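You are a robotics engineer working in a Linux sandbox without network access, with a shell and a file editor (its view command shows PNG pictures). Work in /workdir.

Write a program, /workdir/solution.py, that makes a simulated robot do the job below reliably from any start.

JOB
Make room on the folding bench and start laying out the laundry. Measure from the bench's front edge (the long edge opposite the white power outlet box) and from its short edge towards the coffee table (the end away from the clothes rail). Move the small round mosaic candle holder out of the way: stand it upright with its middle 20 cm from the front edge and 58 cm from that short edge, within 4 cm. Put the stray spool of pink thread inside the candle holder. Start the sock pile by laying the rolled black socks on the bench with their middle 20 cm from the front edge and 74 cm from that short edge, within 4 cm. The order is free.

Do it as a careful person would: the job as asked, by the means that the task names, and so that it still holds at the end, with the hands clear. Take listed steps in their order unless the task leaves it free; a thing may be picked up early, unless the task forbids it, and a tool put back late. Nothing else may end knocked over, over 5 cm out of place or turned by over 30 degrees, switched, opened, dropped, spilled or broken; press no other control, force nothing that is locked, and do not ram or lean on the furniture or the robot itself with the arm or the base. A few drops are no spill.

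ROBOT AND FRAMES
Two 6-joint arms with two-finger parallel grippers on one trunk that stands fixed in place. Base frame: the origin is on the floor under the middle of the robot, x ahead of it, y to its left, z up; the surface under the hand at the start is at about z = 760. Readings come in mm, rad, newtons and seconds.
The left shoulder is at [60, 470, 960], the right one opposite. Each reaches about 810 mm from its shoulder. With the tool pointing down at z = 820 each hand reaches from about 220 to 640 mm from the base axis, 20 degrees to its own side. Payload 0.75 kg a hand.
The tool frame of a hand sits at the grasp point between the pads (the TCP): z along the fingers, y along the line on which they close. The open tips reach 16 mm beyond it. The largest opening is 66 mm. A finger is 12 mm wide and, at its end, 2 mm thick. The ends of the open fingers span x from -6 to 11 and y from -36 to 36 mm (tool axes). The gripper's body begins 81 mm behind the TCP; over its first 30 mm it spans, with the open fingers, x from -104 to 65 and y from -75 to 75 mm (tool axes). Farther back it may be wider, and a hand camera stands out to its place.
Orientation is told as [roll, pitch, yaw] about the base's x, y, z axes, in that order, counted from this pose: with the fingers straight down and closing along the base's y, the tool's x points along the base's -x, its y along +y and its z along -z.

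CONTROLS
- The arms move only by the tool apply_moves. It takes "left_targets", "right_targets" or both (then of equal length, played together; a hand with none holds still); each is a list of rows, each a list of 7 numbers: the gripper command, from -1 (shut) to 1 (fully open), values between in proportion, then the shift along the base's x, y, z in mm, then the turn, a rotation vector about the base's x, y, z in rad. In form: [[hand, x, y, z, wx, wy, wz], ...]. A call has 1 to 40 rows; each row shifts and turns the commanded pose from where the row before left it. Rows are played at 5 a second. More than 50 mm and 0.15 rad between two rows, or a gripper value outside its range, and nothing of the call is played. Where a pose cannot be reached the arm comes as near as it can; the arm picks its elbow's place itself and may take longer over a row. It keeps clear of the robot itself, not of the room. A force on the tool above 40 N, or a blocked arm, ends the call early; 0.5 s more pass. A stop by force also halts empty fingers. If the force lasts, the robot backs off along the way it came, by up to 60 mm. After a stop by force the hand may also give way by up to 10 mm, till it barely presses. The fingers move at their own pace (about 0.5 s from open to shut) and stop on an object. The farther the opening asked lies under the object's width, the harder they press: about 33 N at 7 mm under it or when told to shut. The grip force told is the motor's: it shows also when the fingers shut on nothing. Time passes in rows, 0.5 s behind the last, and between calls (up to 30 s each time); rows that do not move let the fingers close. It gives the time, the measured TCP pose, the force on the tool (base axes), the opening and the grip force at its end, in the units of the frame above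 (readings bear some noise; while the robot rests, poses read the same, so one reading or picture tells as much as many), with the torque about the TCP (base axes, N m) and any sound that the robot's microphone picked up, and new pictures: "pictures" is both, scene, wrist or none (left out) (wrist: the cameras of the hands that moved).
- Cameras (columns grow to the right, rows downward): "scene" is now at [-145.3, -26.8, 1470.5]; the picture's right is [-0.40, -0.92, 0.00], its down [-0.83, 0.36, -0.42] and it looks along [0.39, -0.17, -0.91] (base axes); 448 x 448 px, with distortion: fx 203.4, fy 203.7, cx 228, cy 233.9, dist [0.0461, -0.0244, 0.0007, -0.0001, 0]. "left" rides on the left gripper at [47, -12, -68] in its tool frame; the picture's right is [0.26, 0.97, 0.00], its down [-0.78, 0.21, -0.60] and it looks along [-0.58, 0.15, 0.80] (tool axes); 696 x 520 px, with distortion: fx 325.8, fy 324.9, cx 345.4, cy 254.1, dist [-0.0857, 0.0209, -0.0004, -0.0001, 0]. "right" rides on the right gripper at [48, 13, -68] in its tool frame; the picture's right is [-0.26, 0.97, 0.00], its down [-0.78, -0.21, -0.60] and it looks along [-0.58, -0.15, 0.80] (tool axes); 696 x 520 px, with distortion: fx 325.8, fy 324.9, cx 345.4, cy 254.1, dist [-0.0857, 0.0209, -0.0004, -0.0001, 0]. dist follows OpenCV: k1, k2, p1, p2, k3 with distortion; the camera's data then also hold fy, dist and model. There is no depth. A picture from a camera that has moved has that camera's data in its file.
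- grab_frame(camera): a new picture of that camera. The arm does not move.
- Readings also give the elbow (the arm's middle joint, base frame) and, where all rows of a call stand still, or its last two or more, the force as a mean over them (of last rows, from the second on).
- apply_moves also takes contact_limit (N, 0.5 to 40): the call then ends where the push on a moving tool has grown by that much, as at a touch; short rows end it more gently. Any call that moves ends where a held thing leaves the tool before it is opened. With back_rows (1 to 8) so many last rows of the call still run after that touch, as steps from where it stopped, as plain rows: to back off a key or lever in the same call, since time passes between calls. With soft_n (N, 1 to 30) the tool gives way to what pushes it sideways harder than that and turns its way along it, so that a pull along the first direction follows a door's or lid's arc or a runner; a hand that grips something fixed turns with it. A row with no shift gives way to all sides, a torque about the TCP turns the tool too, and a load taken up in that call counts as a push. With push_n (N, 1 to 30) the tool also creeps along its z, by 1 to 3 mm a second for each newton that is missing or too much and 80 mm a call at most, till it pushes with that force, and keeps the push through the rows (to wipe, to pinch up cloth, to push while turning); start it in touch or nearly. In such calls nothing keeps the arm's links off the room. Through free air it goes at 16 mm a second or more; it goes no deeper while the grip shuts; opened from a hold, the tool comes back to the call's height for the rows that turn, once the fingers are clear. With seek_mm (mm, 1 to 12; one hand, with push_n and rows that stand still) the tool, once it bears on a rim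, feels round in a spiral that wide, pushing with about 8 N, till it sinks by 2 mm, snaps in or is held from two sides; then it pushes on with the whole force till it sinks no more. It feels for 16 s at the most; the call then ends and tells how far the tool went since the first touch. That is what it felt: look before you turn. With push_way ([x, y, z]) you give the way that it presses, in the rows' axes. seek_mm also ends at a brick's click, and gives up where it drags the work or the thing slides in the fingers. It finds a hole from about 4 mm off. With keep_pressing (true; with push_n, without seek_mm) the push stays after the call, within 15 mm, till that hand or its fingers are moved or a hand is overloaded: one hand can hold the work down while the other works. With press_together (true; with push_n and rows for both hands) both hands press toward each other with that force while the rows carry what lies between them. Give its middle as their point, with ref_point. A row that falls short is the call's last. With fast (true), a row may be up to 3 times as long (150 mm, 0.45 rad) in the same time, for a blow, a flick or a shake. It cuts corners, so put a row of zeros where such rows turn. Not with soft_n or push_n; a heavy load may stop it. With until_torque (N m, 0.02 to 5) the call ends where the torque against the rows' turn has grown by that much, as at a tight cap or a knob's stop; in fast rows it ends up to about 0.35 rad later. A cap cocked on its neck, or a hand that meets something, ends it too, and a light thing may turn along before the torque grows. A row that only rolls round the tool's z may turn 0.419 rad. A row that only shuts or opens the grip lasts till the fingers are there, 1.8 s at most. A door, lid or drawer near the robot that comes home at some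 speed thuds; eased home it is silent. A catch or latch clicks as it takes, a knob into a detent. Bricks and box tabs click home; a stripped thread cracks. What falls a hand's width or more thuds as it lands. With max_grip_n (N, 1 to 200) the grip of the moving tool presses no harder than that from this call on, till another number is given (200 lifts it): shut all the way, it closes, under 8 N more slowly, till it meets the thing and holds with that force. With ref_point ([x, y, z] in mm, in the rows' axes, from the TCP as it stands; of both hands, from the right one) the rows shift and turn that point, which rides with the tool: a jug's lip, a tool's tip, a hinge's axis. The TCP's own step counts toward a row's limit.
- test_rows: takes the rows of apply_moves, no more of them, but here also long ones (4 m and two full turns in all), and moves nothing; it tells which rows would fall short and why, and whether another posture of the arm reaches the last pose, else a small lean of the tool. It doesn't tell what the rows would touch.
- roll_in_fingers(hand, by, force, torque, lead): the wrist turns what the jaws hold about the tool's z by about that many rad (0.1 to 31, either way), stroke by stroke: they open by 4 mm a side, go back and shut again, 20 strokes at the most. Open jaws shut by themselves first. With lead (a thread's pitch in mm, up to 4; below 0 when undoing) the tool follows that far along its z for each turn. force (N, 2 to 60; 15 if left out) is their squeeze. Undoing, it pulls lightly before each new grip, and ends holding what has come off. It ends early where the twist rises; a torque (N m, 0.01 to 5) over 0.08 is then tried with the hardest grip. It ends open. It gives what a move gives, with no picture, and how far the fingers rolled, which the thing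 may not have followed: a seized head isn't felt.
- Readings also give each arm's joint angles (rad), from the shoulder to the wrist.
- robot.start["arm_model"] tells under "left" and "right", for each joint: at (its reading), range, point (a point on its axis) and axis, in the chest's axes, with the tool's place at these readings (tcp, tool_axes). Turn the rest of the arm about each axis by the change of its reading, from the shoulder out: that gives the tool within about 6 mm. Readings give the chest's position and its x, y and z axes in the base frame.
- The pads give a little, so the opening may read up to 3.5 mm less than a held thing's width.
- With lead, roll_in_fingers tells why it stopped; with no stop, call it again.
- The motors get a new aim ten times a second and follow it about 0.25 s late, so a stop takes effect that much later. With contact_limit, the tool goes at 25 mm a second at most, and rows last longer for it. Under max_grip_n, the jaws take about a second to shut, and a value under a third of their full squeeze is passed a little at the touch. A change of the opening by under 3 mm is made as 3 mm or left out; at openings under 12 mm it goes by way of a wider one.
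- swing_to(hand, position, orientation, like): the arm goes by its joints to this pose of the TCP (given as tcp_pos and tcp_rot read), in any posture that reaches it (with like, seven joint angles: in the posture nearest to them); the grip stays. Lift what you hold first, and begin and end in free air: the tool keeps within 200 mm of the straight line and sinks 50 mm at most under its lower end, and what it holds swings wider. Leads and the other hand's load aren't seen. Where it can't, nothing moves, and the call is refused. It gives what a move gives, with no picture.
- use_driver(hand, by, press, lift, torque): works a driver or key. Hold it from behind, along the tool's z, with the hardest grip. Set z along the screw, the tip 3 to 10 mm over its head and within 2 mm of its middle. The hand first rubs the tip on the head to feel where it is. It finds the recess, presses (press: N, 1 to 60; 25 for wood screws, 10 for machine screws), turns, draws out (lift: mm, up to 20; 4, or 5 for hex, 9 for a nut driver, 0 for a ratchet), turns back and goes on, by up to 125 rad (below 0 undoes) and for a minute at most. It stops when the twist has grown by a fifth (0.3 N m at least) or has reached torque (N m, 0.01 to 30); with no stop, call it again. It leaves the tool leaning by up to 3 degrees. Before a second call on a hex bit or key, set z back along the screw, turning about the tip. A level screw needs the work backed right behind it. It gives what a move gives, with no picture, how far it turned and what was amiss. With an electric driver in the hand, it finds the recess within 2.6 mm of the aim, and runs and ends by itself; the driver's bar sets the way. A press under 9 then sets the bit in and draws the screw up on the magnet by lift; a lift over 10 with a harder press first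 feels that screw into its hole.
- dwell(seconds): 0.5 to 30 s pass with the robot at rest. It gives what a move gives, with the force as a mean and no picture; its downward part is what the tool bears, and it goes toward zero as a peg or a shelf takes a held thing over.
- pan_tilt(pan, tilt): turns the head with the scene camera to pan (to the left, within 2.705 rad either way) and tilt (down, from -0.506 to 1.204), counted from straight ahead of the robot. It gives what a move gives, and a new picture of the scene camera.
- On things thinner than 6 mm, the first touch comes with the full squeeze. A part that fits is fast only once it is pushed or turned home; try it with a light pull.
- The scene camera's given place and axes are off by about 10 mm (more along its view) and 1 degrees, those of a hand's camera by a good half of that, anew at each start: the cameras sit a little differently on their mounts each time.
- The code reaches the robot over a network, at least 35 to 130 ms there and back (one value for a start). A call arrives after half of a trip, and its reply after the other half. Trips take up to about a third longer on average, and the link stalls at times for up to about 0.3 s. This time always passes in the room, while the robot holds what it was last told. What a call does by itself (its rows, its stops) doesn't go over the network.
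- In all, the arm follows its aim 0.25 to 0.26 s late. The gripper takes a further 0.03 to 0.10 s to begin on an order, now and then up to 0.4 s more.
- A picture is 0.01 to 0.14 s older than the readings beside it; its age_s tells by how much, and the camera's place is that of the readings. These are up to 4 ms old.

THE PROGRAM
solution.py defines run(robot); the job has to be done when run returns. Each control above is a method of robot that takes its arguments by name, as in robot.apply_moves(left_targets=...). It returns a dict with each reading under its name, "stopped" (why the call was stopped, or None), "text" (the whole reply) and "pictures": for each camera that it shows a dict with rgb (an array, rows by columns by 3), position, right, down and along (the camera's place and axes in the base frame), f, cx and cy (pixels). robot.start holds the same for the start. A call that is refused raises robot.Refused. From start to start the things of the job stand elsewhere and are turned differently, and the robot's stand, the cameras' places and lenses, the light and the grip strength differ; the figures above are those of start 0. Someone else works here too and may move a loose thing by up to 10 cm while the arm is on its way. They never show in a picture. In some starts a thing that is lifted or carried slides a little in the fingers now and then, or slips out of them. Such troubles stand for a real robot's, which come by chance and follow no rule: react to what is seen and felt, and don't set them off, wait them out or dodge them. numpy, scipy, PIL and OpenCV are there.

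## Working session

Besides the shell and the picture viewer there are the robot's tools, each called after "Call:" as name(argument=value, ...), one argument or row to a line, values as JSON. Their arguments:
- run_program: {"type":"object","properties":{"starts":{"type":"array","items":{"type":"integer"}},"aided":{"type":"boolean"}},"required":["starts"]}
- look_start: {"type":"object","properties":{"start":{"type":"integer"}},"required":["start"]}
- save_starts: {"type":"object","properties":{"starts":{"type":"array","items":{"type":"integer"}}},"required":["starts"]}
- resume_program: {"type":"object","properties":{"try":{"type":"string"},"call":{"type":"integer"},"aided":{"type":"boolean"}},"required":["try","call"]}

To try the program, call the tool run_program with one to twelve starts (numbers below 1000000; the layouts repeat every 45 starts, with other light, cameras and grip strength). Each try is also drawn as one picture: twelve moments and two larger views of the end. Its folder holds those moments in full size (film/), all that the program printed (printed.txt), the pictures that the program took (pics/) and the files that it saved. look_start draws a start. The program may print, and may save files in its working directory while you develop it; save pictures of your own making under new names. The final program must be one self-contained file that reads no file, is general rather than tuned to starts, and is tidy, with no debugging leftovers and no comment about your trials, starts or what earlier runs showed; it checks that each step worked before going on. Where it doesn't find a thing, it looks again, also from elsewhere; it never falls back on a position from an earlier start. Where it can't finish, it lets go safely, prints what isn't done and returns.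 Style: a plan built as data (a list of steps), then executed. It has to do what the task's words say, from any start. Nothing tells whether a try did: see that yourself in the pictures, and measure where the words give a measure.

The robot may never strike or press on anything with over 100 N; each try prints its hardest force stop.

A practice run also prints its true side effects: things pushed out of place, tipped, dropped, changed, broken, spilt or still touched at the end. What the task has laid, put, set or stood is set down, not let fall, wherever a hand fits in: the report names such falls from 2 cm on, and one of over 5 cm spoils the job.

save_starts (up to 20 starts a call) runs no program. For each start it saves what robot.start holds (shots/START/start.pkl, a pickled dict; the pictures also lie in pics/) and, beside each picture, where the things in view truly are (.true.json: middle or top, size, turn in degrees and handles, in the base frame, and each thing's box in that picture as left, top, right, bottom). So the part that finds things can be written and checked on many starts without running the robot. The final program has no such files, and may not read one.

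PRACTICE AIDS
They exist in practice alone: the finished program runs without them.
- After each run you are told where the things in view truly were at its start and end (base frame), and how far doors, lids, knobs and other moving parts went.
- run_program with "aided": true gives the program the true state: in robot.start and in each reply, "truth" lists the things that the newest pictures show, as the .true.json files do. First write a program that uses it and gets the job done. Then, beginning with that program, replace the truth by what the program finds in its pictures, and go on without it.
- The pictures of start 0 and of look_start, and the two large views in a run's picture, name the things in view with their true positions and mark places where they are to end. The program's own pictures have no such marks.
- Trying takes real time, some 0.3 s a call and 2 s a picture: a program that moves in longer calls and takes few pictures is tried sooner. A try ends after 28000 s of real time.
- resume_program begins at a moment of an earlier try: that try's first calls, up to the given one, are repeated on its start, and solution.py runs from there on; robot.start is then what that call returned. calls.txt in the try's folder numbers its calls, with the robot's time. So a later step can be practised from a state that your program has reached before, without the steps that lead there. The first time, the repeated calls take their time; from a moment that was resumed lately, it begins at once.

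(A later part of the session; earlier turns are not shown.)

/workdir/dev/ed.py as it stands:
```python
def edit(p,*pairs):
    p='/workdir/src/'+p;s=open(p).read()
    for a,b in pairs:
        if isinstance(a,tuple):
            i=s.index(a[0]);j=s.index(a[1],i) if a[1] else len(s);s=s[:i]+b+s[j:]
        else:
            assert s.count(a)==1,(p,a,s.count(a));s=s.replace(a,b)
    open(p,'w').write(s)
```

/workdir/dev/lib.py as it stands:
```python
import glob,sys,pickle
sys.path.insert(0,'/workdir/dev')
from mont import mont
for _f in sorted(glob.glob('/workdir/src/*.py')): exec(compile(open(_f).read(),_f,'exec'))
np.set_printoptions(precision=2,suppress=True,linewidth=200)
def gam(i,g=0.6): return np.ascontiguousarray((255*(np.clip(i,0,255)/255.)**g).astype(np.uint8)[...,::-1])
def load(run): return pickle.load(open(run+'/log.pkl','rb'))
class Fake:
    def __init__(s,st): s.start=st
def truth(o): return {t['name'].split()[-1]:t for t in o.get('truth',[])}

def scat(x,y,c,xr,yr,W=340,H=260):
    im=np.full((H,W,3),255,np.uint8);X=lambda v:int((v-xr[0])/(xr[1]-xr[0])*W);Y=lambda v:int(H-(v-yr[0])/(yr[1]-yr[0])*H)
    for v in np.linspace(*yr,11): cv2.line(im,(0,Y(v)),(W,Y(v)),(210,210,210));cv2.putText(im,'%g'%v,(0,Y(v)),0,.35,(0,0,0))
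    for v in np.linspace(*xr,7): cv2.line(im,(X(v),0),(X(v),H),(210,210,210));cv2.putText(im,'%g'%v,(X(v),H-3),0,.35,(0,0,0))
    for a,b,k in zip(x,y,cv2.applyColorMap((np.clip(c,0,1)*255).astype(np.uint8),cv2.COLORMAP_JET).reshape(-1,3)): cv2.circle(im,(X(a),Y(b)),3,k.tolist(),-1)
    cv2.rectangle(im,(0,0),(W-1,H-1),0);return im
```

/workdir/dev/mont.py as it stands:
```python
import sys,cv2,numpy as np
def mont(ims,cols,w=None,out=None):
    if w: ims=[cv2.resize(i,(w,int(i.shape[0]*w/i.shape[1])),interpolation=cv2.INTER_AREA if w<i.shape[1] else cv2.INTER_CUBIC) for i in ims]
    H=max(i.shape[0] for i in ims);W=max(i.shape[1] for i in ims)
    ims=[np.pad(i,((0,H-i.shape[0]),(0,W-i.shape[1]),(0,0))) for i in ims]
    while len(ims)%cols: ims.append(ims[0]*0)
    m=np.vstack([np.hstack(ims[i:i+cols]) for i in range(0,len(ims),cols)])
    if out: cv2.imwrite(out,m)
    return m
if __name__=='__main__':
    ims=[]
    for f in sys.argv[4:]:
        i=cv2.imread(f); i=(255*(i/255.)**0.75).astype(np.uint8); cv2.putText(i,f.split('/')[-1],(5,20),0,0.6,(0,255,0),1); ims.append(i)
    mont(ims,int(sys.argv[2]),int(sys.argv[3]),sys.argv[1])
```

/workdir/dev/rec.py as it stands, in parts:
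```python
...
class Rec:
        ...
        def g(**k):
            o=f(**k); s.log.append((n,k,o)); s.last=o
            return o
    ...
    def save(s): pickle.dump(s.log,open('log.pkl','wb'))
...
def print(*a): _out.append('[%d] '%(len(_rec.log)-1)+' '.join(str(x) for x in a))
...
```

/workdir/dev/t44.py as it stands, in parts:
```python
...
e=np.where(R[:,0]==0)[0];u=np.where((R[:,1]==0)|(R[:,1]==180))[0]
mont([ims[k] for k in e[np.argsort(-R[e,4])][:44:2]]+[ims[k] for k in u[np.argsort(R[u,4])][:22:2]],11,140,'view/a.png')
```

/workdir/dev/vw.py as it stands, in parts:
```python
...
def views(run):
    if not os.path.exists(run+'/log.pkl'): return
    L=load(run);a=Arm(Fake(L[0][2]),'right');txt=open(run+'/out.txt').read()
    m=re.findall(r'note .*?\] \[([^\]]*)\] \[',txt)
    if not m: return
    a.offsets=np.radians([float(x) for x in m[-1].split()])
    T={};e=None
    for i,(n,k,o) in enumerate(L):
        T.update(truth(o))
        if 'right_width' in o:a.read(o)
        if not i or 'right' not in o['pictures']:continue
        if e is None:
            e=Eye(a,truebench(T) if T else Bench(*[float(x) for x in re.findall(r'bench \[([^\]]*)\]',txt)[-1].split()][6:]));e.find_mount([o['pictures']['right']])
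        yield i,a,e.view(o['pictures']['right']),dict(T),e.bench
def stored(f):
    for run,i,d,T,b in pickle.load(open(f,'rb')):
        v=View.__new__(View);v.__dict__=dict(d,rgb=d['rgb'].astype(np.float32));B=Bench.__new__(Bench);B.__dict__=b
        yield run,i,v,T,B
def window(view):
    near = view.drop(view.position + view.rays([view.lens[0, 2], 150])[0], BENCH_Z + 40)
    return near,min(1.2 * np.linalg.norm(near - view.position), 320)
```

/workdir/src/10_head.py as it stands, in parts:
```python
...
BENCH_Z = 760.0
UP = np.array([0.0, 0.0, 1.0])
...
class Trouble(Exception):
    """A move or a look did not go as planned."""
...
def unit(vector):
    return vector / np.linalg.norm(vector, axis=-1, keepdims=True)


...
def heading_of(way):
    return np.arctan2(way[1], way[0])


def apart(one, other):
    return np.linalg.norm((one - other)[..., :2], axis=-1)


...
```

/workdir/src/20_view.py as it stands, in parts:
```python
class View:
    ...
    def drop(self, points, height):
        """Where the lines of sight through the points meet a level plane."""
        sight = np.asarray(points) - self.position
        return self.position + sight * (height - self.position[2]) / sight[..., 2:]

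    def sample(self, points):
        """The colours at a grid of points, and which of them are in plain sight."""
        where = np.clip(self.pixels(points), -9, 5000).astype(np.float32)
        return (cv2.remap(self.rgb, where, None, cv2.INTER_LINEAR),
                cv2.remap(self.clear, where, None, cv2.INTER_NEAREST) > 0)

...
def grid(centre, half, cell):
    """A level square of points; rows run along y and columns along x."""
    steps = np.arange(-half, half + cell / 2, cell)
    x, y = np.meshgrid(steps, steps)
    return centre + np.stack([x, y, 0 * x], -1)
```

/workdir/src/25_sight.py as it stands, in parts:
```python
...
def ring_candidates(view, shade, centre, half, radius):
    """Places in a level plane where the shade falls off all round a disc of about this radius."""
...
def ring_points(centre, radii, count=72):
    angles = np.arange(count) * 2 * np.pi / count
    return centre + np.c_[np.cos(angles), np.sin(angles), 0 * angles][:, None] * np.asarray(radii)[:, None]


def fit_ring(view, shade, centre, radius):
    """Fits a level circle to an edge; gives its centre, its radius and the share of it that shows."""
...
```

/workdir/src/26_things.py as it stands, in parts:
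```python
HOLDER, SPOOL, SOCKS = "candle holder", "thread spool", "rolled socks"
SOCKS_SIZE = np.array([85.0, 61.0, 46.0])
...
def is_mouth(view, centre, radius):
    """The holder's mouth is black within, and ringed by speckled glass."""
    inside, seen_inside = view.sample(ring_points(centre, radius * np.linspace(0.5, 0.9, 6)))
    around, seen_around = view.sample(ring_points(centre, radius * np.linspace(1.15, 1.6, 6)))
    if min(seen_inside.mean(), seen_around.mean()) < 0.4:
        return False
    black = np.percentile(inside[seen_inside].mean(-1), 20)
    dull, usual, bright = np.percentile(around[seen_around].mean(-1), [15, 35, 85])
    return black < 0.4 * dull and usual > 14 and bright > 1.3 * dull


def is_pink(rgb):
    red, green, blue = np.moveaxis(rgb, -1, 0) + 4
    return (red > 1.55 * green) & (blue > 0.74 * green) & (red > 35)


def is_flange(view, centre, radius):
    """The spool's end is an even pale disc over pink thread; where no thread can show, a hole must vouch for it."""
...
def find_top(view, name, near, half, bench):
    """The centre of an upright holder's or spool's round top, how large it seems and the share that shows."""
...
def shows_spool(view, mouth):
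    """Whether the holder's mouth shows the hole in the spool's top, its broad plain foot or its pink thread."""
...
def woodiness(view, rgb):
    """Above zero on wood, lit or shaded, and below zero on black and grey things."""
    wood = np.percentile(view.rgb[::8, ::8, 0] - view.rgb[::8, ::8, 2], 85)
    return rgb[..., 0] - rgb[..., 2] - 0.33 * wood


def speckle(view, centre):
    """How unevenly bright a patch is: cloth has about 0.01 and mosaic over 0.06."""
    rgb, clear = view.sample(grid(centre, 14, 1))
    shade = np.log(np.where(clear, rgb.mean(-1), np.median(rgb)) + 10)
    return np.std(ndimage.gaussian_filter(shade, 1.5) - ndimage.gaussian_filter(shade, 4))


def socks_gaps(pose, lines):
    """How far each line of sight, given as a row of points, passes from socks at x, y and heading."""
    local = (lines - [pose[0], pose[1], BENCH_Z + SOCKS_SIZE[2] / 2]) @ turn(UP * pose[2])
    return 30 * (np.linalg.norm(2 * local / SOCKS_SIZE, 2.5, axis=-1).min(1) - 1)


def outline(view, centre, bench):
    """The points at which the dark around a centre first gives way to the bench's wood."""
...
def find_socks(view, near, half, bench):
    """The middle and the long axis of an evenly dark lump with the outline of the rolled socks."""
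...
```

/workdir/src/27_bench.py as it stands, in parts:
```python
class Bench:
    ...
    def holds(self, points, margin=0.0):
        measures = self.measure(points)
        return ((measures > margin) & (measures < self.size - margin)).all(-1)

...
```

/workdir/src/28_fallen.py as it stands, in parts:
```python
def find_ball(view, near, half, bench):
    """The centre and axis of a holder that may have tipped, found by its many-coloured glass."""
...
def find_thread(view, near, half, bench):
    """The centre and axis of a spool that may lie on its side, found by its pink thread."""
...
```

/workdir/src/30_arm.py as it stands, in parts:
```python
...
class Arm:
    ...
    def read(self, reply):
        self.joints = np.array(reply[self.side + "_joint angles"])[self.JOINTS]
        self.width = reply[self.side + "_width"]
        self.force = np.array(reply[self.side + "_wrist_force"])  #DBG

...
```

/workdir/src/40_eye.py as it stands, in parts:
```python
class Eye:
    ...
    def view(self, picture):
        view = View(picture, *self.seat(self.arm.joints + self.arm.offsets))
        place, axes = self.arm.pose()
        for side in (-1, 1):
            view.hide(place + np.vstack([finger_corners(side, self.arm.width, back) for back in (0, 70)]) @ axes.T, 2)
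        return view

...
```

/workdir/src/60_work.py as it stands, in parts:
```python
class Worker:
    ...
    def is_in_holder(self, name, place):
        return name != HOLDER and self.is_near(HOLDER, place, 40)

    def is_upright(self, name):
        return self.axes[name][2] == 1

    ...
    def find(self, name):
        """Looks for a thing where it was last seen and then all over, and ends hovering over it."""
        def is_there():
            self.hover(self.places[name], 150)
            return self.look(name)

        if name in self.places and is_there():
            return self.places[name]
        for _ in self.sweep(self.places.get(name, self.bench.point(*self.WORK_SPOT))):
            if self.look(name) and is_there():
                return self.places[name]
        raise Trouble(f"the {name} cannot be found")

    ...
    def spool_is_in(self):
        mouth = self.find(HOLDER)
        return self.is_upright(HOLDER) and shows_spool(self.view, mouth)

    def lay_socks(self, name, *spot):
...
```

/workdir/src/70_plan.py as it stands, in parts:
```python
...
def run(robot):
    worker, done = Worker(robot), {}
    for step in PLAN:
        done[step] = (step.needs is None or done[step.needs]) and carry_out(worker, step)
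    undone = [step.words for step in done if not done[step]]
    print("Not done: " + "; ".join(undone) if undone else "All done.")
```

```bash
cd /workdir && cat > dev/t48.py <<'E'
from lib import *
R=pickle.load(open('/tmp/m.pkl','rb'))
R=[r for r in R if r['sh']>(.36 if r['d']<150 else .55)]
pickle.dump(R,open('/tmp/m2.pkl','wb'))
print(len(R))
E
python3 dev/t48.py; cat > dev/t49.py <<'E'
from lib import *
R=pickle.load(open('/tmp/m2.pkl','rb'));F=[];Q=[]
for r in R:
    rgb=r['rgb'].astype(float);cl=r['cl'];g=rgb.mean(-1)
    ins,aro=(slice(None),slice(10,19)),(slice(None),slice(23,33))
    if min(cl[ins].mean(),cl[aro].mean())<.4: continue
    black=np.percentile(g[ins][cl[ins]],20);dull,usual,bright=np.percentile(g[aro][cl[aro]],[15,35,85])
    ok=ndimage.minimum_filter1d(cl[aro],9,0,mode='wrap')
    lg=np.log(g[aro]+10);hf=ndimage.gaussian_filter1d(lg,1,0,mode='wrap')-ndimage.gaussian_filter1d(lg,3,0,mode='wrap')
    warm=np.median(((rgb[...,0]-rgb[...,2])/(rgb[...,0]+rgb[...,2]+8))[:,22:26][cl[:,22:26]])
    F.append([r['lab'],r['ok'],r['sh'],r['d'],black/dull,usual,bright/dull,np.median(np.abs(hf[ok])) if ok.any() else 0,warm]);Q.append(r)
F=np.array(F);np.set_printoptions(precision=3)
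print('share d black/dull usual bright/dull hf warm')
for lab in(1,0,-1):
  for ok in (1,0):
    m=(F[:,0]==lab)&(F[:,1]==ok)
    if m.any(): print(lab,ok,m.sum());print(np.percentile(F[m,2:],[0,1,10,50,90,99,100],axis=0))
def tag(k,c):
    im=Q[k]['im'].copy();cv2.putText(im,'%.2f %.2f %.3f'%(F[k,2],F[k,4],F[k,7]),(1,12),0,.42,c);cv2.putText(im,Q[k]['run'][1:3]+'_'+Q[k]['run'][9:]+':%d'%Q[k]['i'],(1,128),0,.42,c);return im
f=np.where(F[:,0]==0)[0];t=np.where((F[:,0]!=0)&(F[:,1]==1))[0];n=np.where((F[:,0]==1)&(F[:,1]==0))[0]
mont([tag(k,(0,0,255)) for k in f[np.argsort(F[f,4])][:22]]+[tag(k,(0,255,0)) for k in t[np.argsort(-F[t,4])][:11]]+[tag(k,(0,255,0)) for k in t[np.argsort(F[t,7])][:11]]+[tag(k,(0,255,255)) for k in n[np.argsort(-F[n,2])][:11]],11,140,'view/a.png')
E
python3 dev/t49.py
```

```text
4171
share d black/dull usual bright/dull hf warm
1 1 1583
[[  0.361  49.566   0.007  16.837   1.617   0.01    0.093]
 [  0.372  74.395   0.01   26.052   2.011   0.014   0.188]
 [  0.489  97.887   0.017  31.188   2.697   0.02    0.251]
 [  0.889 153.094   0.069  38.974   3.467   0.034   0.292]
 [  1.    224.189   0.133  53.571   4.793   0.044   0.322]
 [  1.    340.597   0.373  67.405   8.554   0.062   0.352]
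 [  1.    385.765   0.921  78.18   49.477   0.091   0.363]]
1 0 714
[[  0.361  53.833   0.359   4.333   1.652   0.017   0.064]
 [  0.361  63.617   0.402  11.723   1.839   0.021   0.125]
 [  0.375  89.157   0.554  20.055   2.923   0.028   0.169]
 [  0.431 142.619   1.056  33.936  11.449   0.038   0.237]
 [  0.569 153.684   4.404  49.749  43.084   0.049   0.284]
 [  0.653 295.993   9.293  68.077  77.77    0.061   0.318]
 [  0.736 331.518  24.016  74.617 130.698   0.099   0.331]]
0 1 59
[[  0.361  35.254   0.212  21.545   1.313   0.008   0.104]
 [  0.361  39.945   0.219  23.601   1.702   0.008   0.139]
 [  0.375 101.421   0.241  26.812   2.322   0.009   0.225]
 [  0.597 355.676   0.305  36.09    4.105   0.015   0.285]
 [  0.708 405.937   0.368  58.17    4.762   0.022   0.343]
 [  0.797 416.209   0.391  84.135   5.054   0.027   0.359]
 [  0.806 418.632   0.392  88.095   5.149   0.029   0.365]]
0 0 1367
[[  0.361  35.856   0.385   2.284   1.125   0.004  -0.102]
 [  0.361  57.992   0.427  13.393   1.165   0.005   0.008]
 [  0.389  99.487   0.663  25.924   1.834   0.007   0.028]
 [  0.556 231.906   0.941  42.257   2.621   0.012   0.096]
 [  0.625 399.55    1.014  54.075   4.873   0.021   0.3  ]
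 [  0.708 418.174   1.204  78.037   9.268   0.033   0.354]
 [  0.792 419.953   5.084  99.281  94.965   0.053   0.374]]
-1 1 204
[[  0.361  81.781   0.01   25.724   1.77    0.011   0.197]
 [  0.361  90.791   0.011  25.861   2.501   0.013   0.203]
 [  0.583 109.435   0.017  33.236   3.003   0.018   0.25 ]
 [  0.944 157.615   0.068  38.136   3.445   0.033   0.286]
 [  1.    242.856   0.144  53.092   4.54    0.038   0.308]
 [  1.    408.238   0.284  70.121   7.197   0.045   0.348]
 [  1.    413.012   0.392 105.996  10.341   0.047   0.351]]
-1 0 214
[[  0.361  59.888   0.402  11.089   1.267   0.006   0.005]
 [  0.361  74.748   0.449  15.513   1.438   0.006   0.008]
 [  0.389  95.018   0.571  23.196   1.869   0.009   0.02 ]
 [  0.444 141.103   0.926  39.705   3.576   0.017   0.179]
 [  0.611 366.349   1.707  50.983  35.598   0.04    0.278]
 [  0.707 418.246   8.8    73.235  75.37    0.05    0.318]
 [  0.736 419.509  16.831  79.833 114.38    0.062   0.324]]
```

View /workdir/view/a.png

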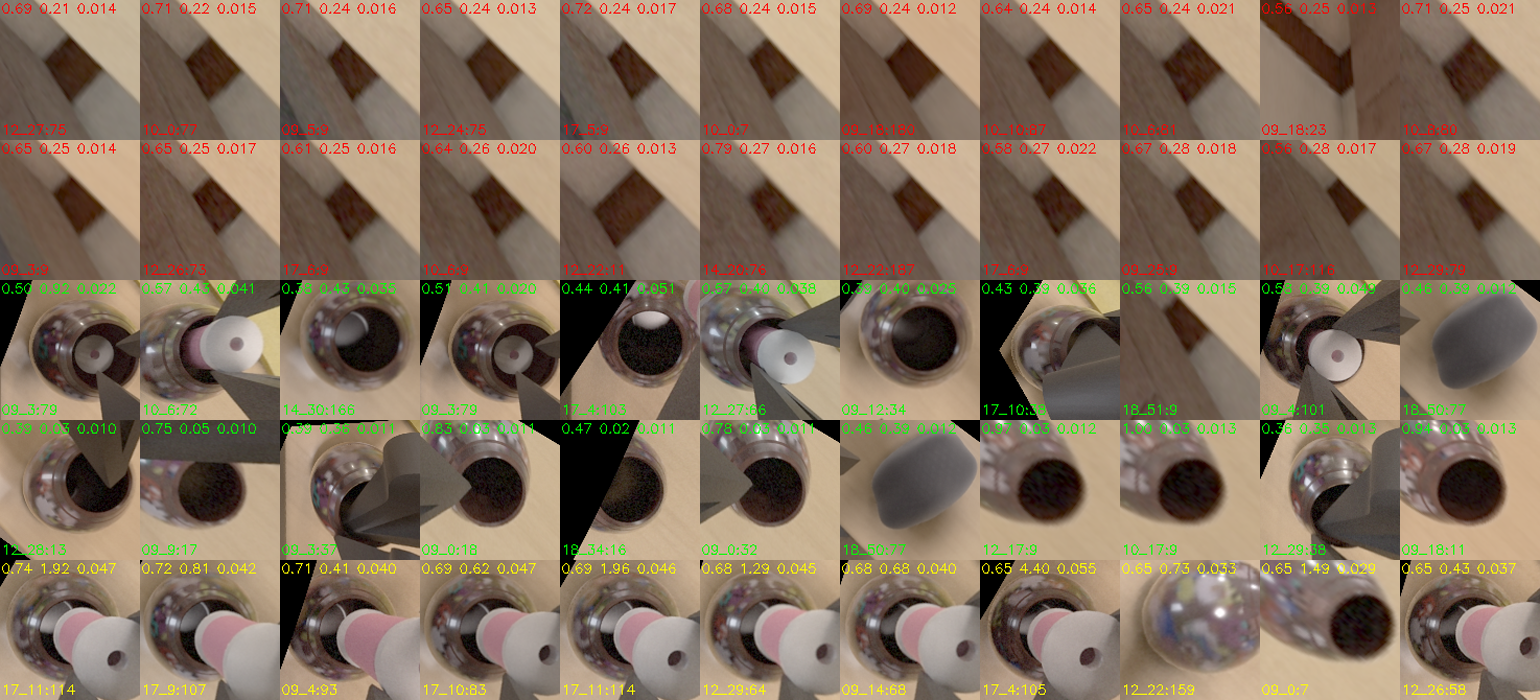

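```bash
cd /workdir && cat > dev/t50.py <<'E'
exec(open('/workdir/dev/t49.py').read().split("print('share")[0])
import re
looks={}
best={}
for k,r in enumerate(Q):
    if r['run'] not in looks: looks[r['run']]={int(x) for x in re.findall(r'\[(\d+)\] seen',open('runs/'+r['run']+'/out.txt').read())}
    if r['i'] in looks[r['run']] and F[k,0]!=0 and F[k,1] and r['sh']>(.42 if r['d']<150 else .62):
        key=r['run'],r['i']
        if key not in best or F[best[key],2]<F[k,2]: best[key]=k
t=np.array(list(best.values()));print(len(t));print(np.percentile(F[t,2:],[0,1,10,50,90,97,99,100],axis=0))
def tag(k,c):
    im=Q[k]['im'].copy();cv2.putText(im,'%.2f %.2f %d'%(F[k,2],F[k,4],F[k,3]),(1,12),0,.42,c);cv2.putText(im,Q[k]['run'][1:3]+'_'+Q[k]['run'][9:]+':%d'%Q[k]['i'],(1,128),0,.42,c);return im
mont([tag(k,(0,255,0)) for k in t[np.argsort(-F[t,4])][:33]],11,140,'view/a.png')
E
python3 dev/t50.py
```

```text
1103
[[  0.458  84.302   0.007  24.015   1.77    0.01    0.164]
 [  0.514  90.977   0.01   27.36    2.271   0.014   0.217]
 [  0.694 120.896   0.015  32.314   2.749   0.019   0.26 ]
 [  0.931 157.868   0.049  39.534   3.412   0.032   0.293]
 [  1.    236.031   0.099  53.457   4.197   0.039   0.323]
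 [  1.    330.684   0.115  60.459   4.882   0.043   0.346]
 [  1.    350.675   0.135  66.018   5.154   0.047   0.353]
 [  1.    412.589   0.388 105.996   6.071   0.055   0.363]]
```

View /workdir/view/a.png

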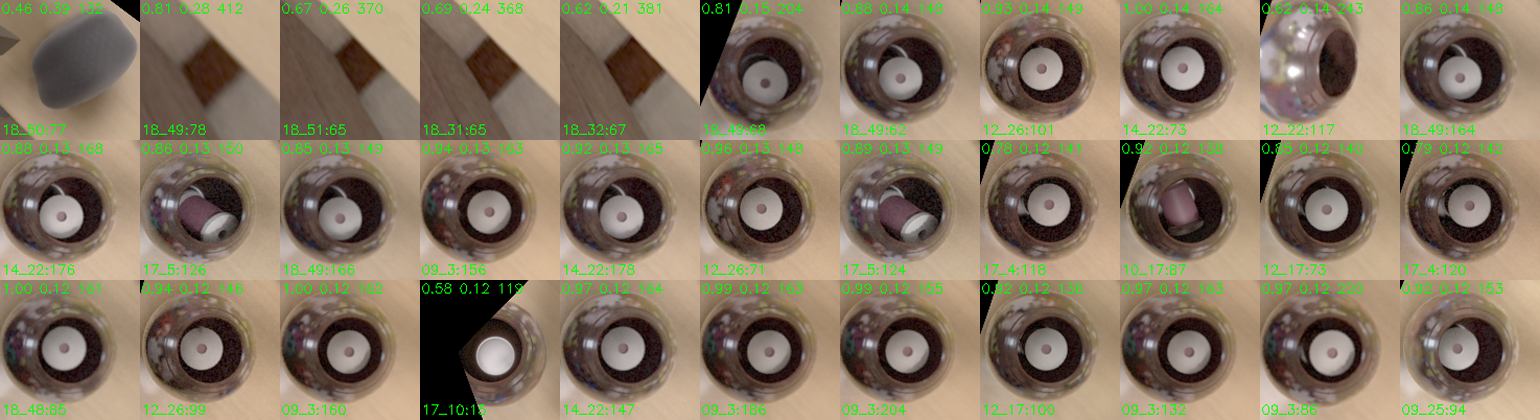

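```bash
cd /workdir && cat > /tmp/e.py <<'E'
import sys; sys.path.insert(0,'/workdir/dev')
from ed import edit
edit('26_things.py',('black < 0.4 * dull','black < 0.22 * dull'))
edit('60_work.py',
 ('''        raise Trouble(f"the {name} cannot be found")''','''        self.places.pop(name, None)
        raise Trouble(f"the {name} cannot be found")'''),
 ('''        return self.is_upright(HOLDER) and shows_spool(self.view, mouth)
''','''        elsewhere = SPOOL in self.places and not self.is_in_holder(SPOOL, self.places[SPOOL])
        return self.is_upright(HOLDER) and not elsewhere and shows_spool(self.view, mouth)
'''))
E
python3 /tmp/e.py; rm -f /tmp/m.pkl; mkdir -p /tmp/sv; cat > dev/t51.py <<'E'
import os;os.environ['OMP_NUM_THREADS']='1';os.environ['OPENBLAS_NUM_THREADS']='1'
from vw import *
from multiprocessing import Pool
cv2.setNumThreads(1)
def job(run):
    if not os.path.exists(run+'/out.txt'): return 0
    txt=open(run+'/out.txt').read()
    looks={int(x) for x in re.findall(r'\[(\d+)\] seen',txt)};out=[];last=[]
    S=[(int(a),np.array([float(x),float(y),781])) for a,x,y in re.findall(r"\[(\d+)\] seen.*rolled socks', \(\[ *([-\d.]+), *([-\d.]+)",txt)]
    for i,a,v,T,B in views(run):
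        if i not in looks or any(np.linalg.norm(v.position-p)<6 for p in last[-6:]): continue
        last.append(v.position)
        cs=[np.array(T['socks']['centre'])] if 'socks' in T else [s[1] for s in S if s[0]<=i][-1:]+[s[1] for s in S if s[0]>=i][:1]
        out.append((run[5:],i,dict(v.__dict__,rgb=v.rgb.astype(np.uint8)),dict(cs=cs),B.__dict__))
    pickle.dump(out,open('/tmp/sv/'+run[5:],'wb'));return len(out)
if __name__=='__main__':
    with Pool(2) as p: print(sum(p.map(job,sorted(sum([glob.glob(f'runs/{r}_*') for r in sys.argv[1:]],[])),1)))
E
time python3 dev/t51.py 009 010 012 018
```

```text
1839
real	0m21.378s
user	0m28.441s
sys	0m10.448s
```

```bash
cd /workdir && cat > dev/t52.py <<'E'
# colour statistics just inside and just outside the socks' outline
from vw import *
I,O=[],[];keep=[]
for f in sorted(glob.glob('/tmp/sv/*')):
    for run,i,v,T,B in stored(f):
        if not T['cs']: continue
        c=T['cs'][0]
        if np.linalg.norm(c-v.position)>330 or v.sample(ring_points(c,[40]))[1].mean()<.7 or apart(c,T['cs'][-1])>25: continue
        keep.append((run,i,dict(v.__dict__,rgb=v.rgb.astype(np.uint8)),T,B.__dict__))
        s=find_socks(v,c,40,B)
        if s is None or np.linalg.norm(c-v.position)>220: continue
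        p=grid(s[0],70,3);rgb,cl=v.sample(p);cl&=B.holds(v.drop(p,760),8)&(v.drop(p,825)[...,0]>180);p=p[cl];rgb=rgb[cl]
        gap=socks_gaps([*s[0][:2],heading_of(s[1])],np.stack([v.drop(p,760+h) for h in np.linspace(0,46,31)],1))
        w=np.percentile(v.rgb[::8,::8,0]-v.rgb[::8,::8,2],85);wb=np.percentile(v.rgb[::8,::8,2],85)
        X=np.c_[rgb[:,2]/wb,(rgb[:,0]-rgb[:,2])/w]
        I.append(X[gap<-2.5]);O.append(X[(gap>2.5)&(gap<15)])
pickle.dump(keep,open('/tmp/v3.pkl','wb'));print(len(keep))
I,O=np.vstack(I),np.vstack(O)
h=lambda X:np.log1p(np.histogram2d(X[:,1],X[:,0],[140,120],[(-.2,1.2),(0,1.2)])[0])[::-1]
im=np.clip(np.dstack([h(I),h(O),h(O)])*45,0,255).astype(np.uint8);im=cv2.resize(im,None,fx=6,fy=6,interpolation=0)
for k in range(15): cv2.line(im,(0,k*60),(720,k*60),(90,90,90));cv2.putText(im,'%.1f'%(1.2-k*.1),(0,k*60),0,.4,(255,255,255));cv2.line(im,(k*60,0),(k*60,840),(90,90,90))
cv2.imwrite('view/a.png',im)
E
time python3 dev/t52.py
```

```text
505
real	0m25.462s
user	0m18.769s
sys	0m3.693s
```

View /workdir/view/a.png

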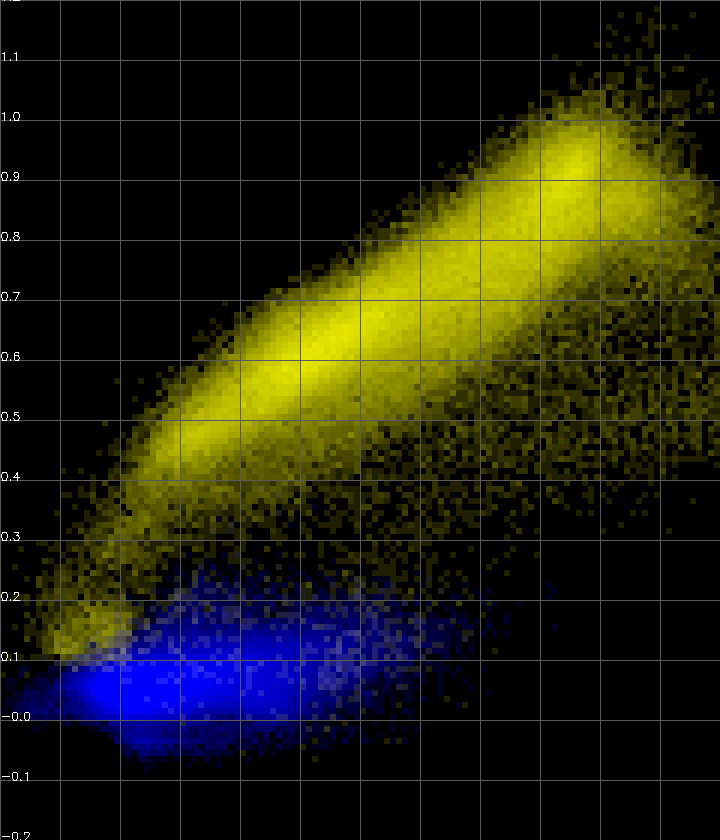

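```bash
cd /workdir && cat > dev/t53.py <<'E'
import os;os.environ['OMP_NUM_THREADS']='1';os.environ['OPENBLAS_NUM_THREADS']='1'
from vw import *
import lib
from multiprocessing import Pool
cv2.setNumThreads(1)
def mk(a,b,c):
    def w(view,rgb):
        wood = np.percentile(view.rgb[::8, ::8, 0] - view.rgb[::8, ::8, 2], 85)
        return rgb[...,0]-rgb[...,2]-np.minimum(a*wood,b*wood+c*rgb[...,2])
    return w
def cands(view,near,half,bench):
    points = grid(np.r_[near[:2], BENCH_Z + SOCKS_SIZE[2] / 2], half + 50, 2.5)
    rgb, clear = view.sample(points)
    dark = (ndimage.gaussian_filter(lib.woodiness(view, rgb), 1) < 0) & clear & bench.holds(points, -20)
    depth = ndimage.gaussian_filter(2.5 * ndimage.distance_transform_edt(dark), 1.5)
    for guess in points[(depth == ndimage.maximum_filter(depth, 5)) & (depth > 18) & (depth < 42)]:
        edges = outline(view, guess, bench)
        if len(edges)<24: continue
        lines = np.stack([view.drop(edges, BENCH_Z + height) for height in np.linspace(0, SOCKS_SIZE[2], 31)], 1)
        fit = min((least_squares(socks_gaps, np.r_[guess[:2], heading], args=(lines,), loss="cauchy", f_scale=2,x_scale=[1, 1, 0.03]) for heading in (0, 1, 2)), key=lambda fit: fit.cost)
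        yield np.sum(np.abs(fit.fun) < 2.5),len(edges),speckle(view,guess),*fit.x,np.median(fit.fun)
def job(P):
    lib.woodiness=mk(*P);R=[];N=[]
    for run,i,v,T,B in stored('/tmp/v3.pkl'):
        c=T['cs'][0];r=[k for k in cands(v,c,30,B) if apart(np.array(k[3:6]),c)<30]
        R.append(max(r) if r else [0,1,0,0,0,0,0]);N.append(f'{run}:{i}')
    R=np.array(R,float);sh=R[:,0]/R[:,1];bad=(R[:,0]<=30)|(sh<=.78)|(R[:,2]>.05)
    return P,bad.sum(),np.percentile(sh,[2,5,10,25,50]),np.percentile(R[:,0],[2,5,10,25,50]),np.percentile(R[:,6],[5,50,95]),[(N[k],*R[k,:3].round(2).tolist()) for k in np.where(bad)[0]][:14]
if __name__=='__main__':
    with Pool(2) as p:
        for r in p.map(job,[(.33,1,0),(.33,.06,.62),(.3,.06,.5),(.33,.1,.62)],1): print(*r)
E
time python3 dev/t53.py
```

```text
(0.33, 1, 0) 51 [0.7  0.74 0.78 0.86 0.93] [34. 38. 42. 47. 54.] [-0.41  0.37  0.97] [('009_start12:236', 32.0, 46.0, 0.01), ('009_start12:238', 32.0, 47.0, 0.01), ('009_start18:65', 0.0, 1.0, 0.0), ('009_start3:59', 42.0, 54.0, 0.02), ('009_start3:86', 41.0, 54.0, 0.01), ('009_start3:134', 42.0, 55.0, 0.01), ('009_start3:158', 41.0, 53.0, 0.01), ('009_start3:184', 39.0, 51.0, 0.01), ('009_start4:239', 44.0, 57.0, 0.02), ('009_start4:257', 42.0, 55.0, 0.02), ('009_start4:259', 43.0, 57.0, 0.02), ('009_start4:261', 27.0, 38.0, 0.02), ('009_start4:265', 41.0, 56.0, 0.02), ('009_start4:267', 44.0, 58.0, 0.02)]
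(0.33, 0.06, 0.62) 4 [0.83 0.85 0.88 0.92 0.93] [39.08 42.   44.4  51.   55.  ] [-0.57  0.23  0.7 ] [('009_start18:65', 0.0, 1.0, 0.0), ('009_start4:118', 36.0, 50.0, 0.01), ('009_start4:140', 32.0, 45.0, 0.02), ('012_start21:102', 45.0, 60.0, 0.02)]
(0.3, 0.06, 0.5) 4 [0.83 0.85 0.9  0.92 0.94] [40. 42. 44. 51. 56.] [-0.77  0.01  0.45] [('009_start18:65', 0.0, 1.0, 0.0), ('009_start4:118', 36.0, 51.0, 0.01), ('009_start4:140', 31.0, 46.0, 0.02), ('018_start50:11', 44.0, 59.0, 0.02)]
(0.33, 0.1, 0.62) 6 [0.8  0.83 0.86 0.9  0.93] [38. 41. 43. 50. 55.] [-0.48  0.29  0.81] [('009_start12:238', 35.0, 48.0, 0.01), ('009_start18:65', 0.0, 1.0, 0.0), ('009_start4:118', 35.0, 46.0, 0.02), ('009_start4:140', 30.0, 41.0, 0.02), ('012_start21:102', 43.0, 60.0, 0.02), ('012_start21:104', 45.0, 60.0, 0.02)]
real	0m28.745s
user	0m54.546s
sys	0m1.389s
```

```bash
cd /workdir && cat > /tmp/e.py <<'E'
import sys; sys.path.insert(0,'/workdir/dev')
from ed import edit
edit('26_things.py',('rgb[..., 2] - 0.33 * wood','rgb[..., 2] - np.minimum(0.31 * wood, 0.06 * wood + 0.56 * rgb[..., 2])'))
E
python3 /tmp/e.py; cat > dev/t54.py <<'E'
import os;os.environ['OMP_NUM_THREADS']='1';os.environ['OPENBLAS_NUM_THREADS']='1'
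from vw import *
import lib
lib.print=lambda *a:None
from multiprocessing import Pool
cv2.setNumThreads(1)
def job(run):
    if not os.path.exists(run+'/out.txt'): return []
    looks={int(x) for x in re.findall(r'\[(\d+)\] seen',open(run+'/out.txt').read())};R=[];last=[]
    for i,a,v,T,B in views(run):
        if i not in looks or any(np.linalg.norm(v.position-p)<6 for p in last[-40:]): continue
        last.append(v.position);area=(*window(v),B)
        for tag,n,f in (('top','holder',lambda:find_top(v,HOLDER,*area)),('top','spool',lambda:find_top(v,SPOOL,*area)),('fallen','holder',lambda:find_ball(v,*area)),('fallen','spool',lambda:find_thread(v,*area)),('-','socks',lambda:find_socks(v,*area))):
            r=f()
            if r is None or n not in T: continue
            wrong=apart(r[0],np.array(T[n]['centre']))>40
            state=n!='socks' and (tag=='top')!=(T[n]['tilt']<25 or T[n]['tilt']>170) and not (tag=='fallen' and n=='holder')
            im=None
            if wrong or state:
                im=gam(v.sample(grid(r[0],70,1))[0],.5);cv2.putText(im,tag+n+('' if wrong else '?'),(1,12),0,.45,(0,255,0));cv2.putText(im,run[6:8]+'_'+run[14:]+':%d %d'%(i,np.linalg.norm(r[0]-v.position)),(1,136),0,.42,(0,255,0))
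            R.append((tag+n,im))
    return R
if __name__=='__main__':
    with Pool(2) as p: R=sum(p.map(job,sorted(sum([glob.glob(f'runs/{r}_*') for r in sys.argv[1:]],[])),1),[])
    from collections import Counter
    print(Counter((k,im is not None) for k,im in R));mont([im for k,im in sorted(R,key=lambda r:r[0]) if im is not None][:66],11,140,'view/a.png')
E
time python3 dev/t54.py 010 012 014 015 017
```

```text
Counter({('topholder', False): 380, ('topspool', False): 354, ('fallenholder', False): 324, ('-socks', False): 250, ('fallenholder', True): 53, ('fallenspool', False): 25, ('topspool', True): 8, ('fallenspool', True): 3, ('-socks', True): 1})
real	3m26.296s
user	6m16.558s
sys	0m18.636s
```

View /workdir/view/a.png

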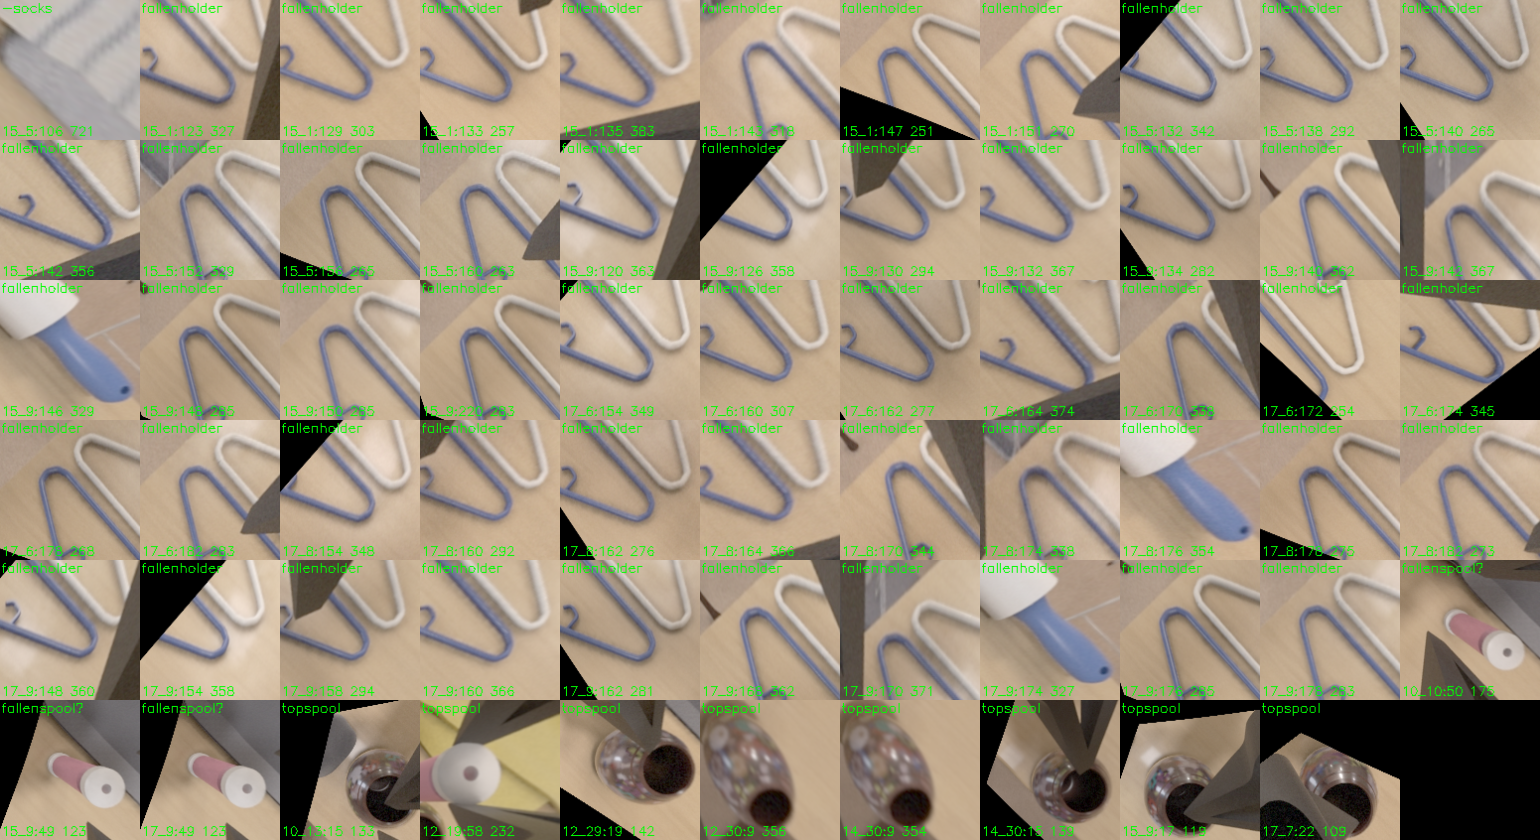

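```bash
cd /workdir && cat > dev/t55.py <<'E'
import os;os.environ['OMP_NUM_THREADS']='1';os.environ['OPENBLAS_NUM_THREADS']='1'
from vw import *
import lib
lib.print=lambda *a:None
from multiprocessing import Pool
cv2.setNumThreads(1)
def job(run):
    if not os.path.exists(run+'/out.txt'): return []
    looks={int(x) for x in re.findall(r'\[(\d+)\] seen',open(run+'/out.txt').read())};R=[];last=[]
    for i,a,view,T,B in views(run):
        if i not in looks or any(np.linalg.norm(view.position-p)<6 for p in last[-40:]) or 24<a.width<28 or 'spool' not in T: continue
        last.append(view.position);near,half=window(view);ref=np.percentile(view.rgb[::8,::8,1],85)
        b=find_ball(view,near,half,B)
        if b:
            rgb,cl=view.sample(ring_points(b[0],np.arange(4,34,3.)))
            R.append([10+(apart(b[0],np.array(T['holder']['centre']))<40),np.median(rgb[cl][:,1])/ref,*[0]*9])
        for g in ring_candidates(view,paleness,np.r_[near[:2],801],half,14.1):
            d=np.linalg.norm(g-view.position)
            if not B.holds(g) or d>420: continue
            centre,radius,sh=fit_ring(view,paleness,g,14.1)
            if sh<(.36 if d<150 else .55) or not .8<radius/14.1<1.25: continue
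            disc, seen = view.sample(ring_points(centre, radius * np.linspace(0.45, 0.75, 5)))
            if seen.mean()<.6: continue
            red, green, blue = np.median(disc[seen], 0)
            dull, bright = np.percentile(disc[seen][:, 1], [20, 80])
            sight = unit(view.position - centre)
            flank = centre + 0.85 * radius * unit(sight * [1, 1, 0]) - np.outer(np.linspace(14, 36, 12), UP)
            thread, seen = view.sample(flank[None])
            hole = view.sample(ring_points(centre, radius * np.array([0.0, 0.1]), 8))[0][..., 1].min()/dull
            s=T['spool'];lab=int(apart(centre,np.array(s['centre']))<25 and s['tilt'] in(0,1,179,180))
            if lab and (s['centre'][2]>783 or sh<.7): continue
            R.append([lab+(lab and s['tilt']>170),green/ref,bright/dull,green/red,blue/red,(is_pink(thread)&seen).sum(),hole,sight[2],sh,d,is_flange(view,centre,radius)])
    return R
if __name__=='__main__':
    with Pool(2) as p: R=np.array(sum(p.map(job,sorted(sum([glob.glob(f'runs/{r}_*') for r in sys.argv[1:]],[])),1),[]),float)
    np.save('/tmp/f.npy',R);print('g/ref even g/r b/r pinks hole sightz share d ok')
    for n,m in (('true',R[:,0]==1),('upside',R[:,0]==2),('false ok',(R[:,0]==0)&(R[:,-1]==1)),('ball',R[:,0]==11),('false ball',R[:,0]==10)):
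        print(n,m.sum());print(np.percentile(R[m,1:],[0,1,10,50,90,99,100],axis=0)[:,:1 if 'ball' in n else 10].squeeze() if m.sum()>22 else R[m,1:])
E
time python3 dev/t55.py 010 012 015 017
```

```text
g/ref even g/r b/r pinks hole sightz share d ok
true 326
[[  0.41   1.02   0.52   0.5    0.     0.01   0.37   0.71  91.28   0.  ]
 [  0.45   1.02   0.54   0.56   0.     0.03   0.39   0.71  92.94   0.  ]
 [  0.7    1.04   0.79   0.74   0.     0.16   0.51   0.75 113.     0.  ]
 [  1.35   1.08   0.91   0.86  10.     0.33   0.81   0.97 203.04   1.  ]
 [  1.51   1.42   0.94   0.91  11.     1.     0.95   1.   344.86   1.  ]
 [  1.58   3.09   1.     1.    11.     1.74   0.97   1.   375.37   1.  ]
 [  1.63   3.87   1.01   1.01  11.     2.19   0.98   1.   395.79   1.  ]]
upside 26
[[  0.43   1.03   0.56   0.56   0.     1.01   0.54   0.71 104.7    0.  ]
 [  0.45   1.04   0.57   0.57   0.     1.01   0.54   0.71 106.28   0.  ]
 [  0.58   1.05   0.59   0.62   0.     1.03   0.6    0.74 126.32   0.  ]
 [  1.06   1.11   0.91   0.84  10.     1.04   0.89   1.   212.38   1.  ]
 [  1.49   2.19   0.95   0.94  10.     1.1    0.94   1.   349.83   1.  ]
 [  1.51   3.05   0.95   0.94  10.     1.7    0.95   1.   393.92   1.  ]
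 [  1.52   3.17   0.95   0.94  10.     1.73   0.95   1.   393.93   1.  ]]
false ok 25
[[  0.22   1.03   0.69   0.63   0.     0.56   0.49   0.38 110.72   1.  ]
 [  0.23   1.04   0.69   0.63   0.     0.59   0.49   0.38 111.36   1.  ]
 [  0.27   1.06   0.7    0.64   0.     0.75   0.57   0.4  120.84   1.  ]
 [  0.5    1.67   0.81   0.79   2.     1.03   0.89   0.57 187.22   1.  ]
 [  1.5    1.88   0.95   0.92  10.     1.42   0.97   1.   341.04   1.  ]
 [  1.53   1.95   0.95   0.92  10.     2.41   0.97   1.   370.9    1.  ]
 [  1.53   1.97   0.95   0.92  10.     2.53   0.97   1.   372.05   1.  ]]
ball 265
[0.02 0.03 0.12 0.24 0.4  0.5  0.58]
false ball 53
[0.55 0.56 0.62 0.74 0.92 0.99 1.01]
real	1m35.578s
user	2m51.684s
sys	0m10.410s
```

```bash
cd /workdir && python3 - <<'E'
import numpy as np
np.set_printoptions(precision=2,suppress=True,linewidth=200)
R=np.load('/tmp/f.npy');print('g/ref even g/r b/r pinks hole sightz share d')
print(R[(R[:,0]==0)&(R[:,-1]==1),1:-1])
m=((R[:,0]==1)|(R[:,0]==2))&(R[:,-1]==1);print(m.sum());print(np.percentile(R[m,1:-1],[0,1,5,50,95,99,100],axis=0))
print(R[m&((R[:,5]<5)|(R[:,2]>1.4)|(R[:,1]<.55)),1:-1])
E
```

```text
g/ref even g/r b/r pinks hole sightz share d
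[[  0.76   1.59   0.89   0.76   0.     0.56   0.97   0.44 133.11]
 [  0.32   1.81   0.75   0.74   0.     0.77   0.97   0.42 130.01]
 [  0.25   1.77   0.69   0.64   0.     0.77   0.96   0.42 130.75]
 [  0.47   1.84   0.8    0.71   1.     2.05   0.86   0.42 113.37]
 [  0.59   1.48   0.91   0.82   2.     1.     0.91   0.64 203.65]
 [  0.64   1.86   0.87   0.92   1.     0.87   0.6    0.57 294.99]
 [  0.34   1.88   0.74   0.67   1.     0.86   0.8    0.47 140.68]
 [  0.5    1.77   0.81   0.82   1.     0.97   0.55   0.69 357.23]
 [  0.46   1.65   0.76   0.63   0.     0.74   0.96   0.42 131.85]
 [  0.5    1.69   0.73   0.63   0.     0.7    0.97   0.4  130.8 ]
 [  0.5    1.67   0.8    0.68   2.     0.76   0.94   0.53 119.36]
 [  0.88   1.17   0.89   0.82  10.     1.1    0.96   0.99 187.22]
 [  1.52   1.07   0.94   0.92  10.     1.05   0.75   1.   296.87]
 [  1.52   1.06   0.95   0.92  10.     1.04   0.78   1.   292.26]
 [  1.45   1.08   0.95   0.92  10.     1.05   0.74   0.97 302.37]
 [  1.46   1.06   0.94   0.92  10.     1.03   0.63   1.   367.25]
 [  0.22   1.72   0.8    0.81   8.     1.46   0.96   0.58 239.01]
 [  1.47   1.06   0.95   0.92  10.     1.04   0.5    1.   316.77]
 [  1.18   1.03   0.93   0.9   10.     1.04   0.95   1.   241.42]
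 [  1.53   1.06   0.95   0.92  10.     1.04   0.78   1.   294.14]
 [  0.37   1.52   0.69   0.65   3.     2.53   0.49   0.69 372.05]
 [  0.26   1.79   0.7    0.65   0.     0.8    0.96   0.4  129.64]
 [  0.41   1.97   0.82   0.72   5.     1.37   0.87   0.38 141.51]
 [  0.34   1.87   0.77   0.75   2.     1.06   0.89   0.44 110.72]
 [  0.29   1.89   0.71   0.79   0.     0.77   0.97   0.39 123.05]]
314
[[  0.78   1.02   0.85   0.76   0.     0.01   0.37   0.71  91.28]
 [  0.82   1.02   0.85   0.77   8.     0.03   0.39   0.72  92.81]
 [  0.87   1.03   0.86   0.78   9.     0.1    0.48   0.74 105.9 ]
 [  1.41   1.07   0.91   0.86  10.     0.33   0.79   0.99 208.12]
 [  1.54   1.23   0.95   0.94  11.     1.04   0.96   1.   368.61]
 [  1.58   1.37   1.     1.    11.     1.1    0.97   1.   391.72]
 [  1.63   1.48   1.01   1.01  11.     1.47   0.98   1.   395.79]]
[[  1.5    1.43   0.9    0.84   9.     1.4    0.41   0.72 241.68]
 [  0.96   1.04   0.9    0.87   0.     0.12   0.9    0.75 251.31]
 [  1.45   1.41   0.91   0.87   9.     1.41   0.42   0.78 304.34]
 [  1.47   1.48   0.91   0.86   8.     1.47   0.38   0.74 272.38]]
```

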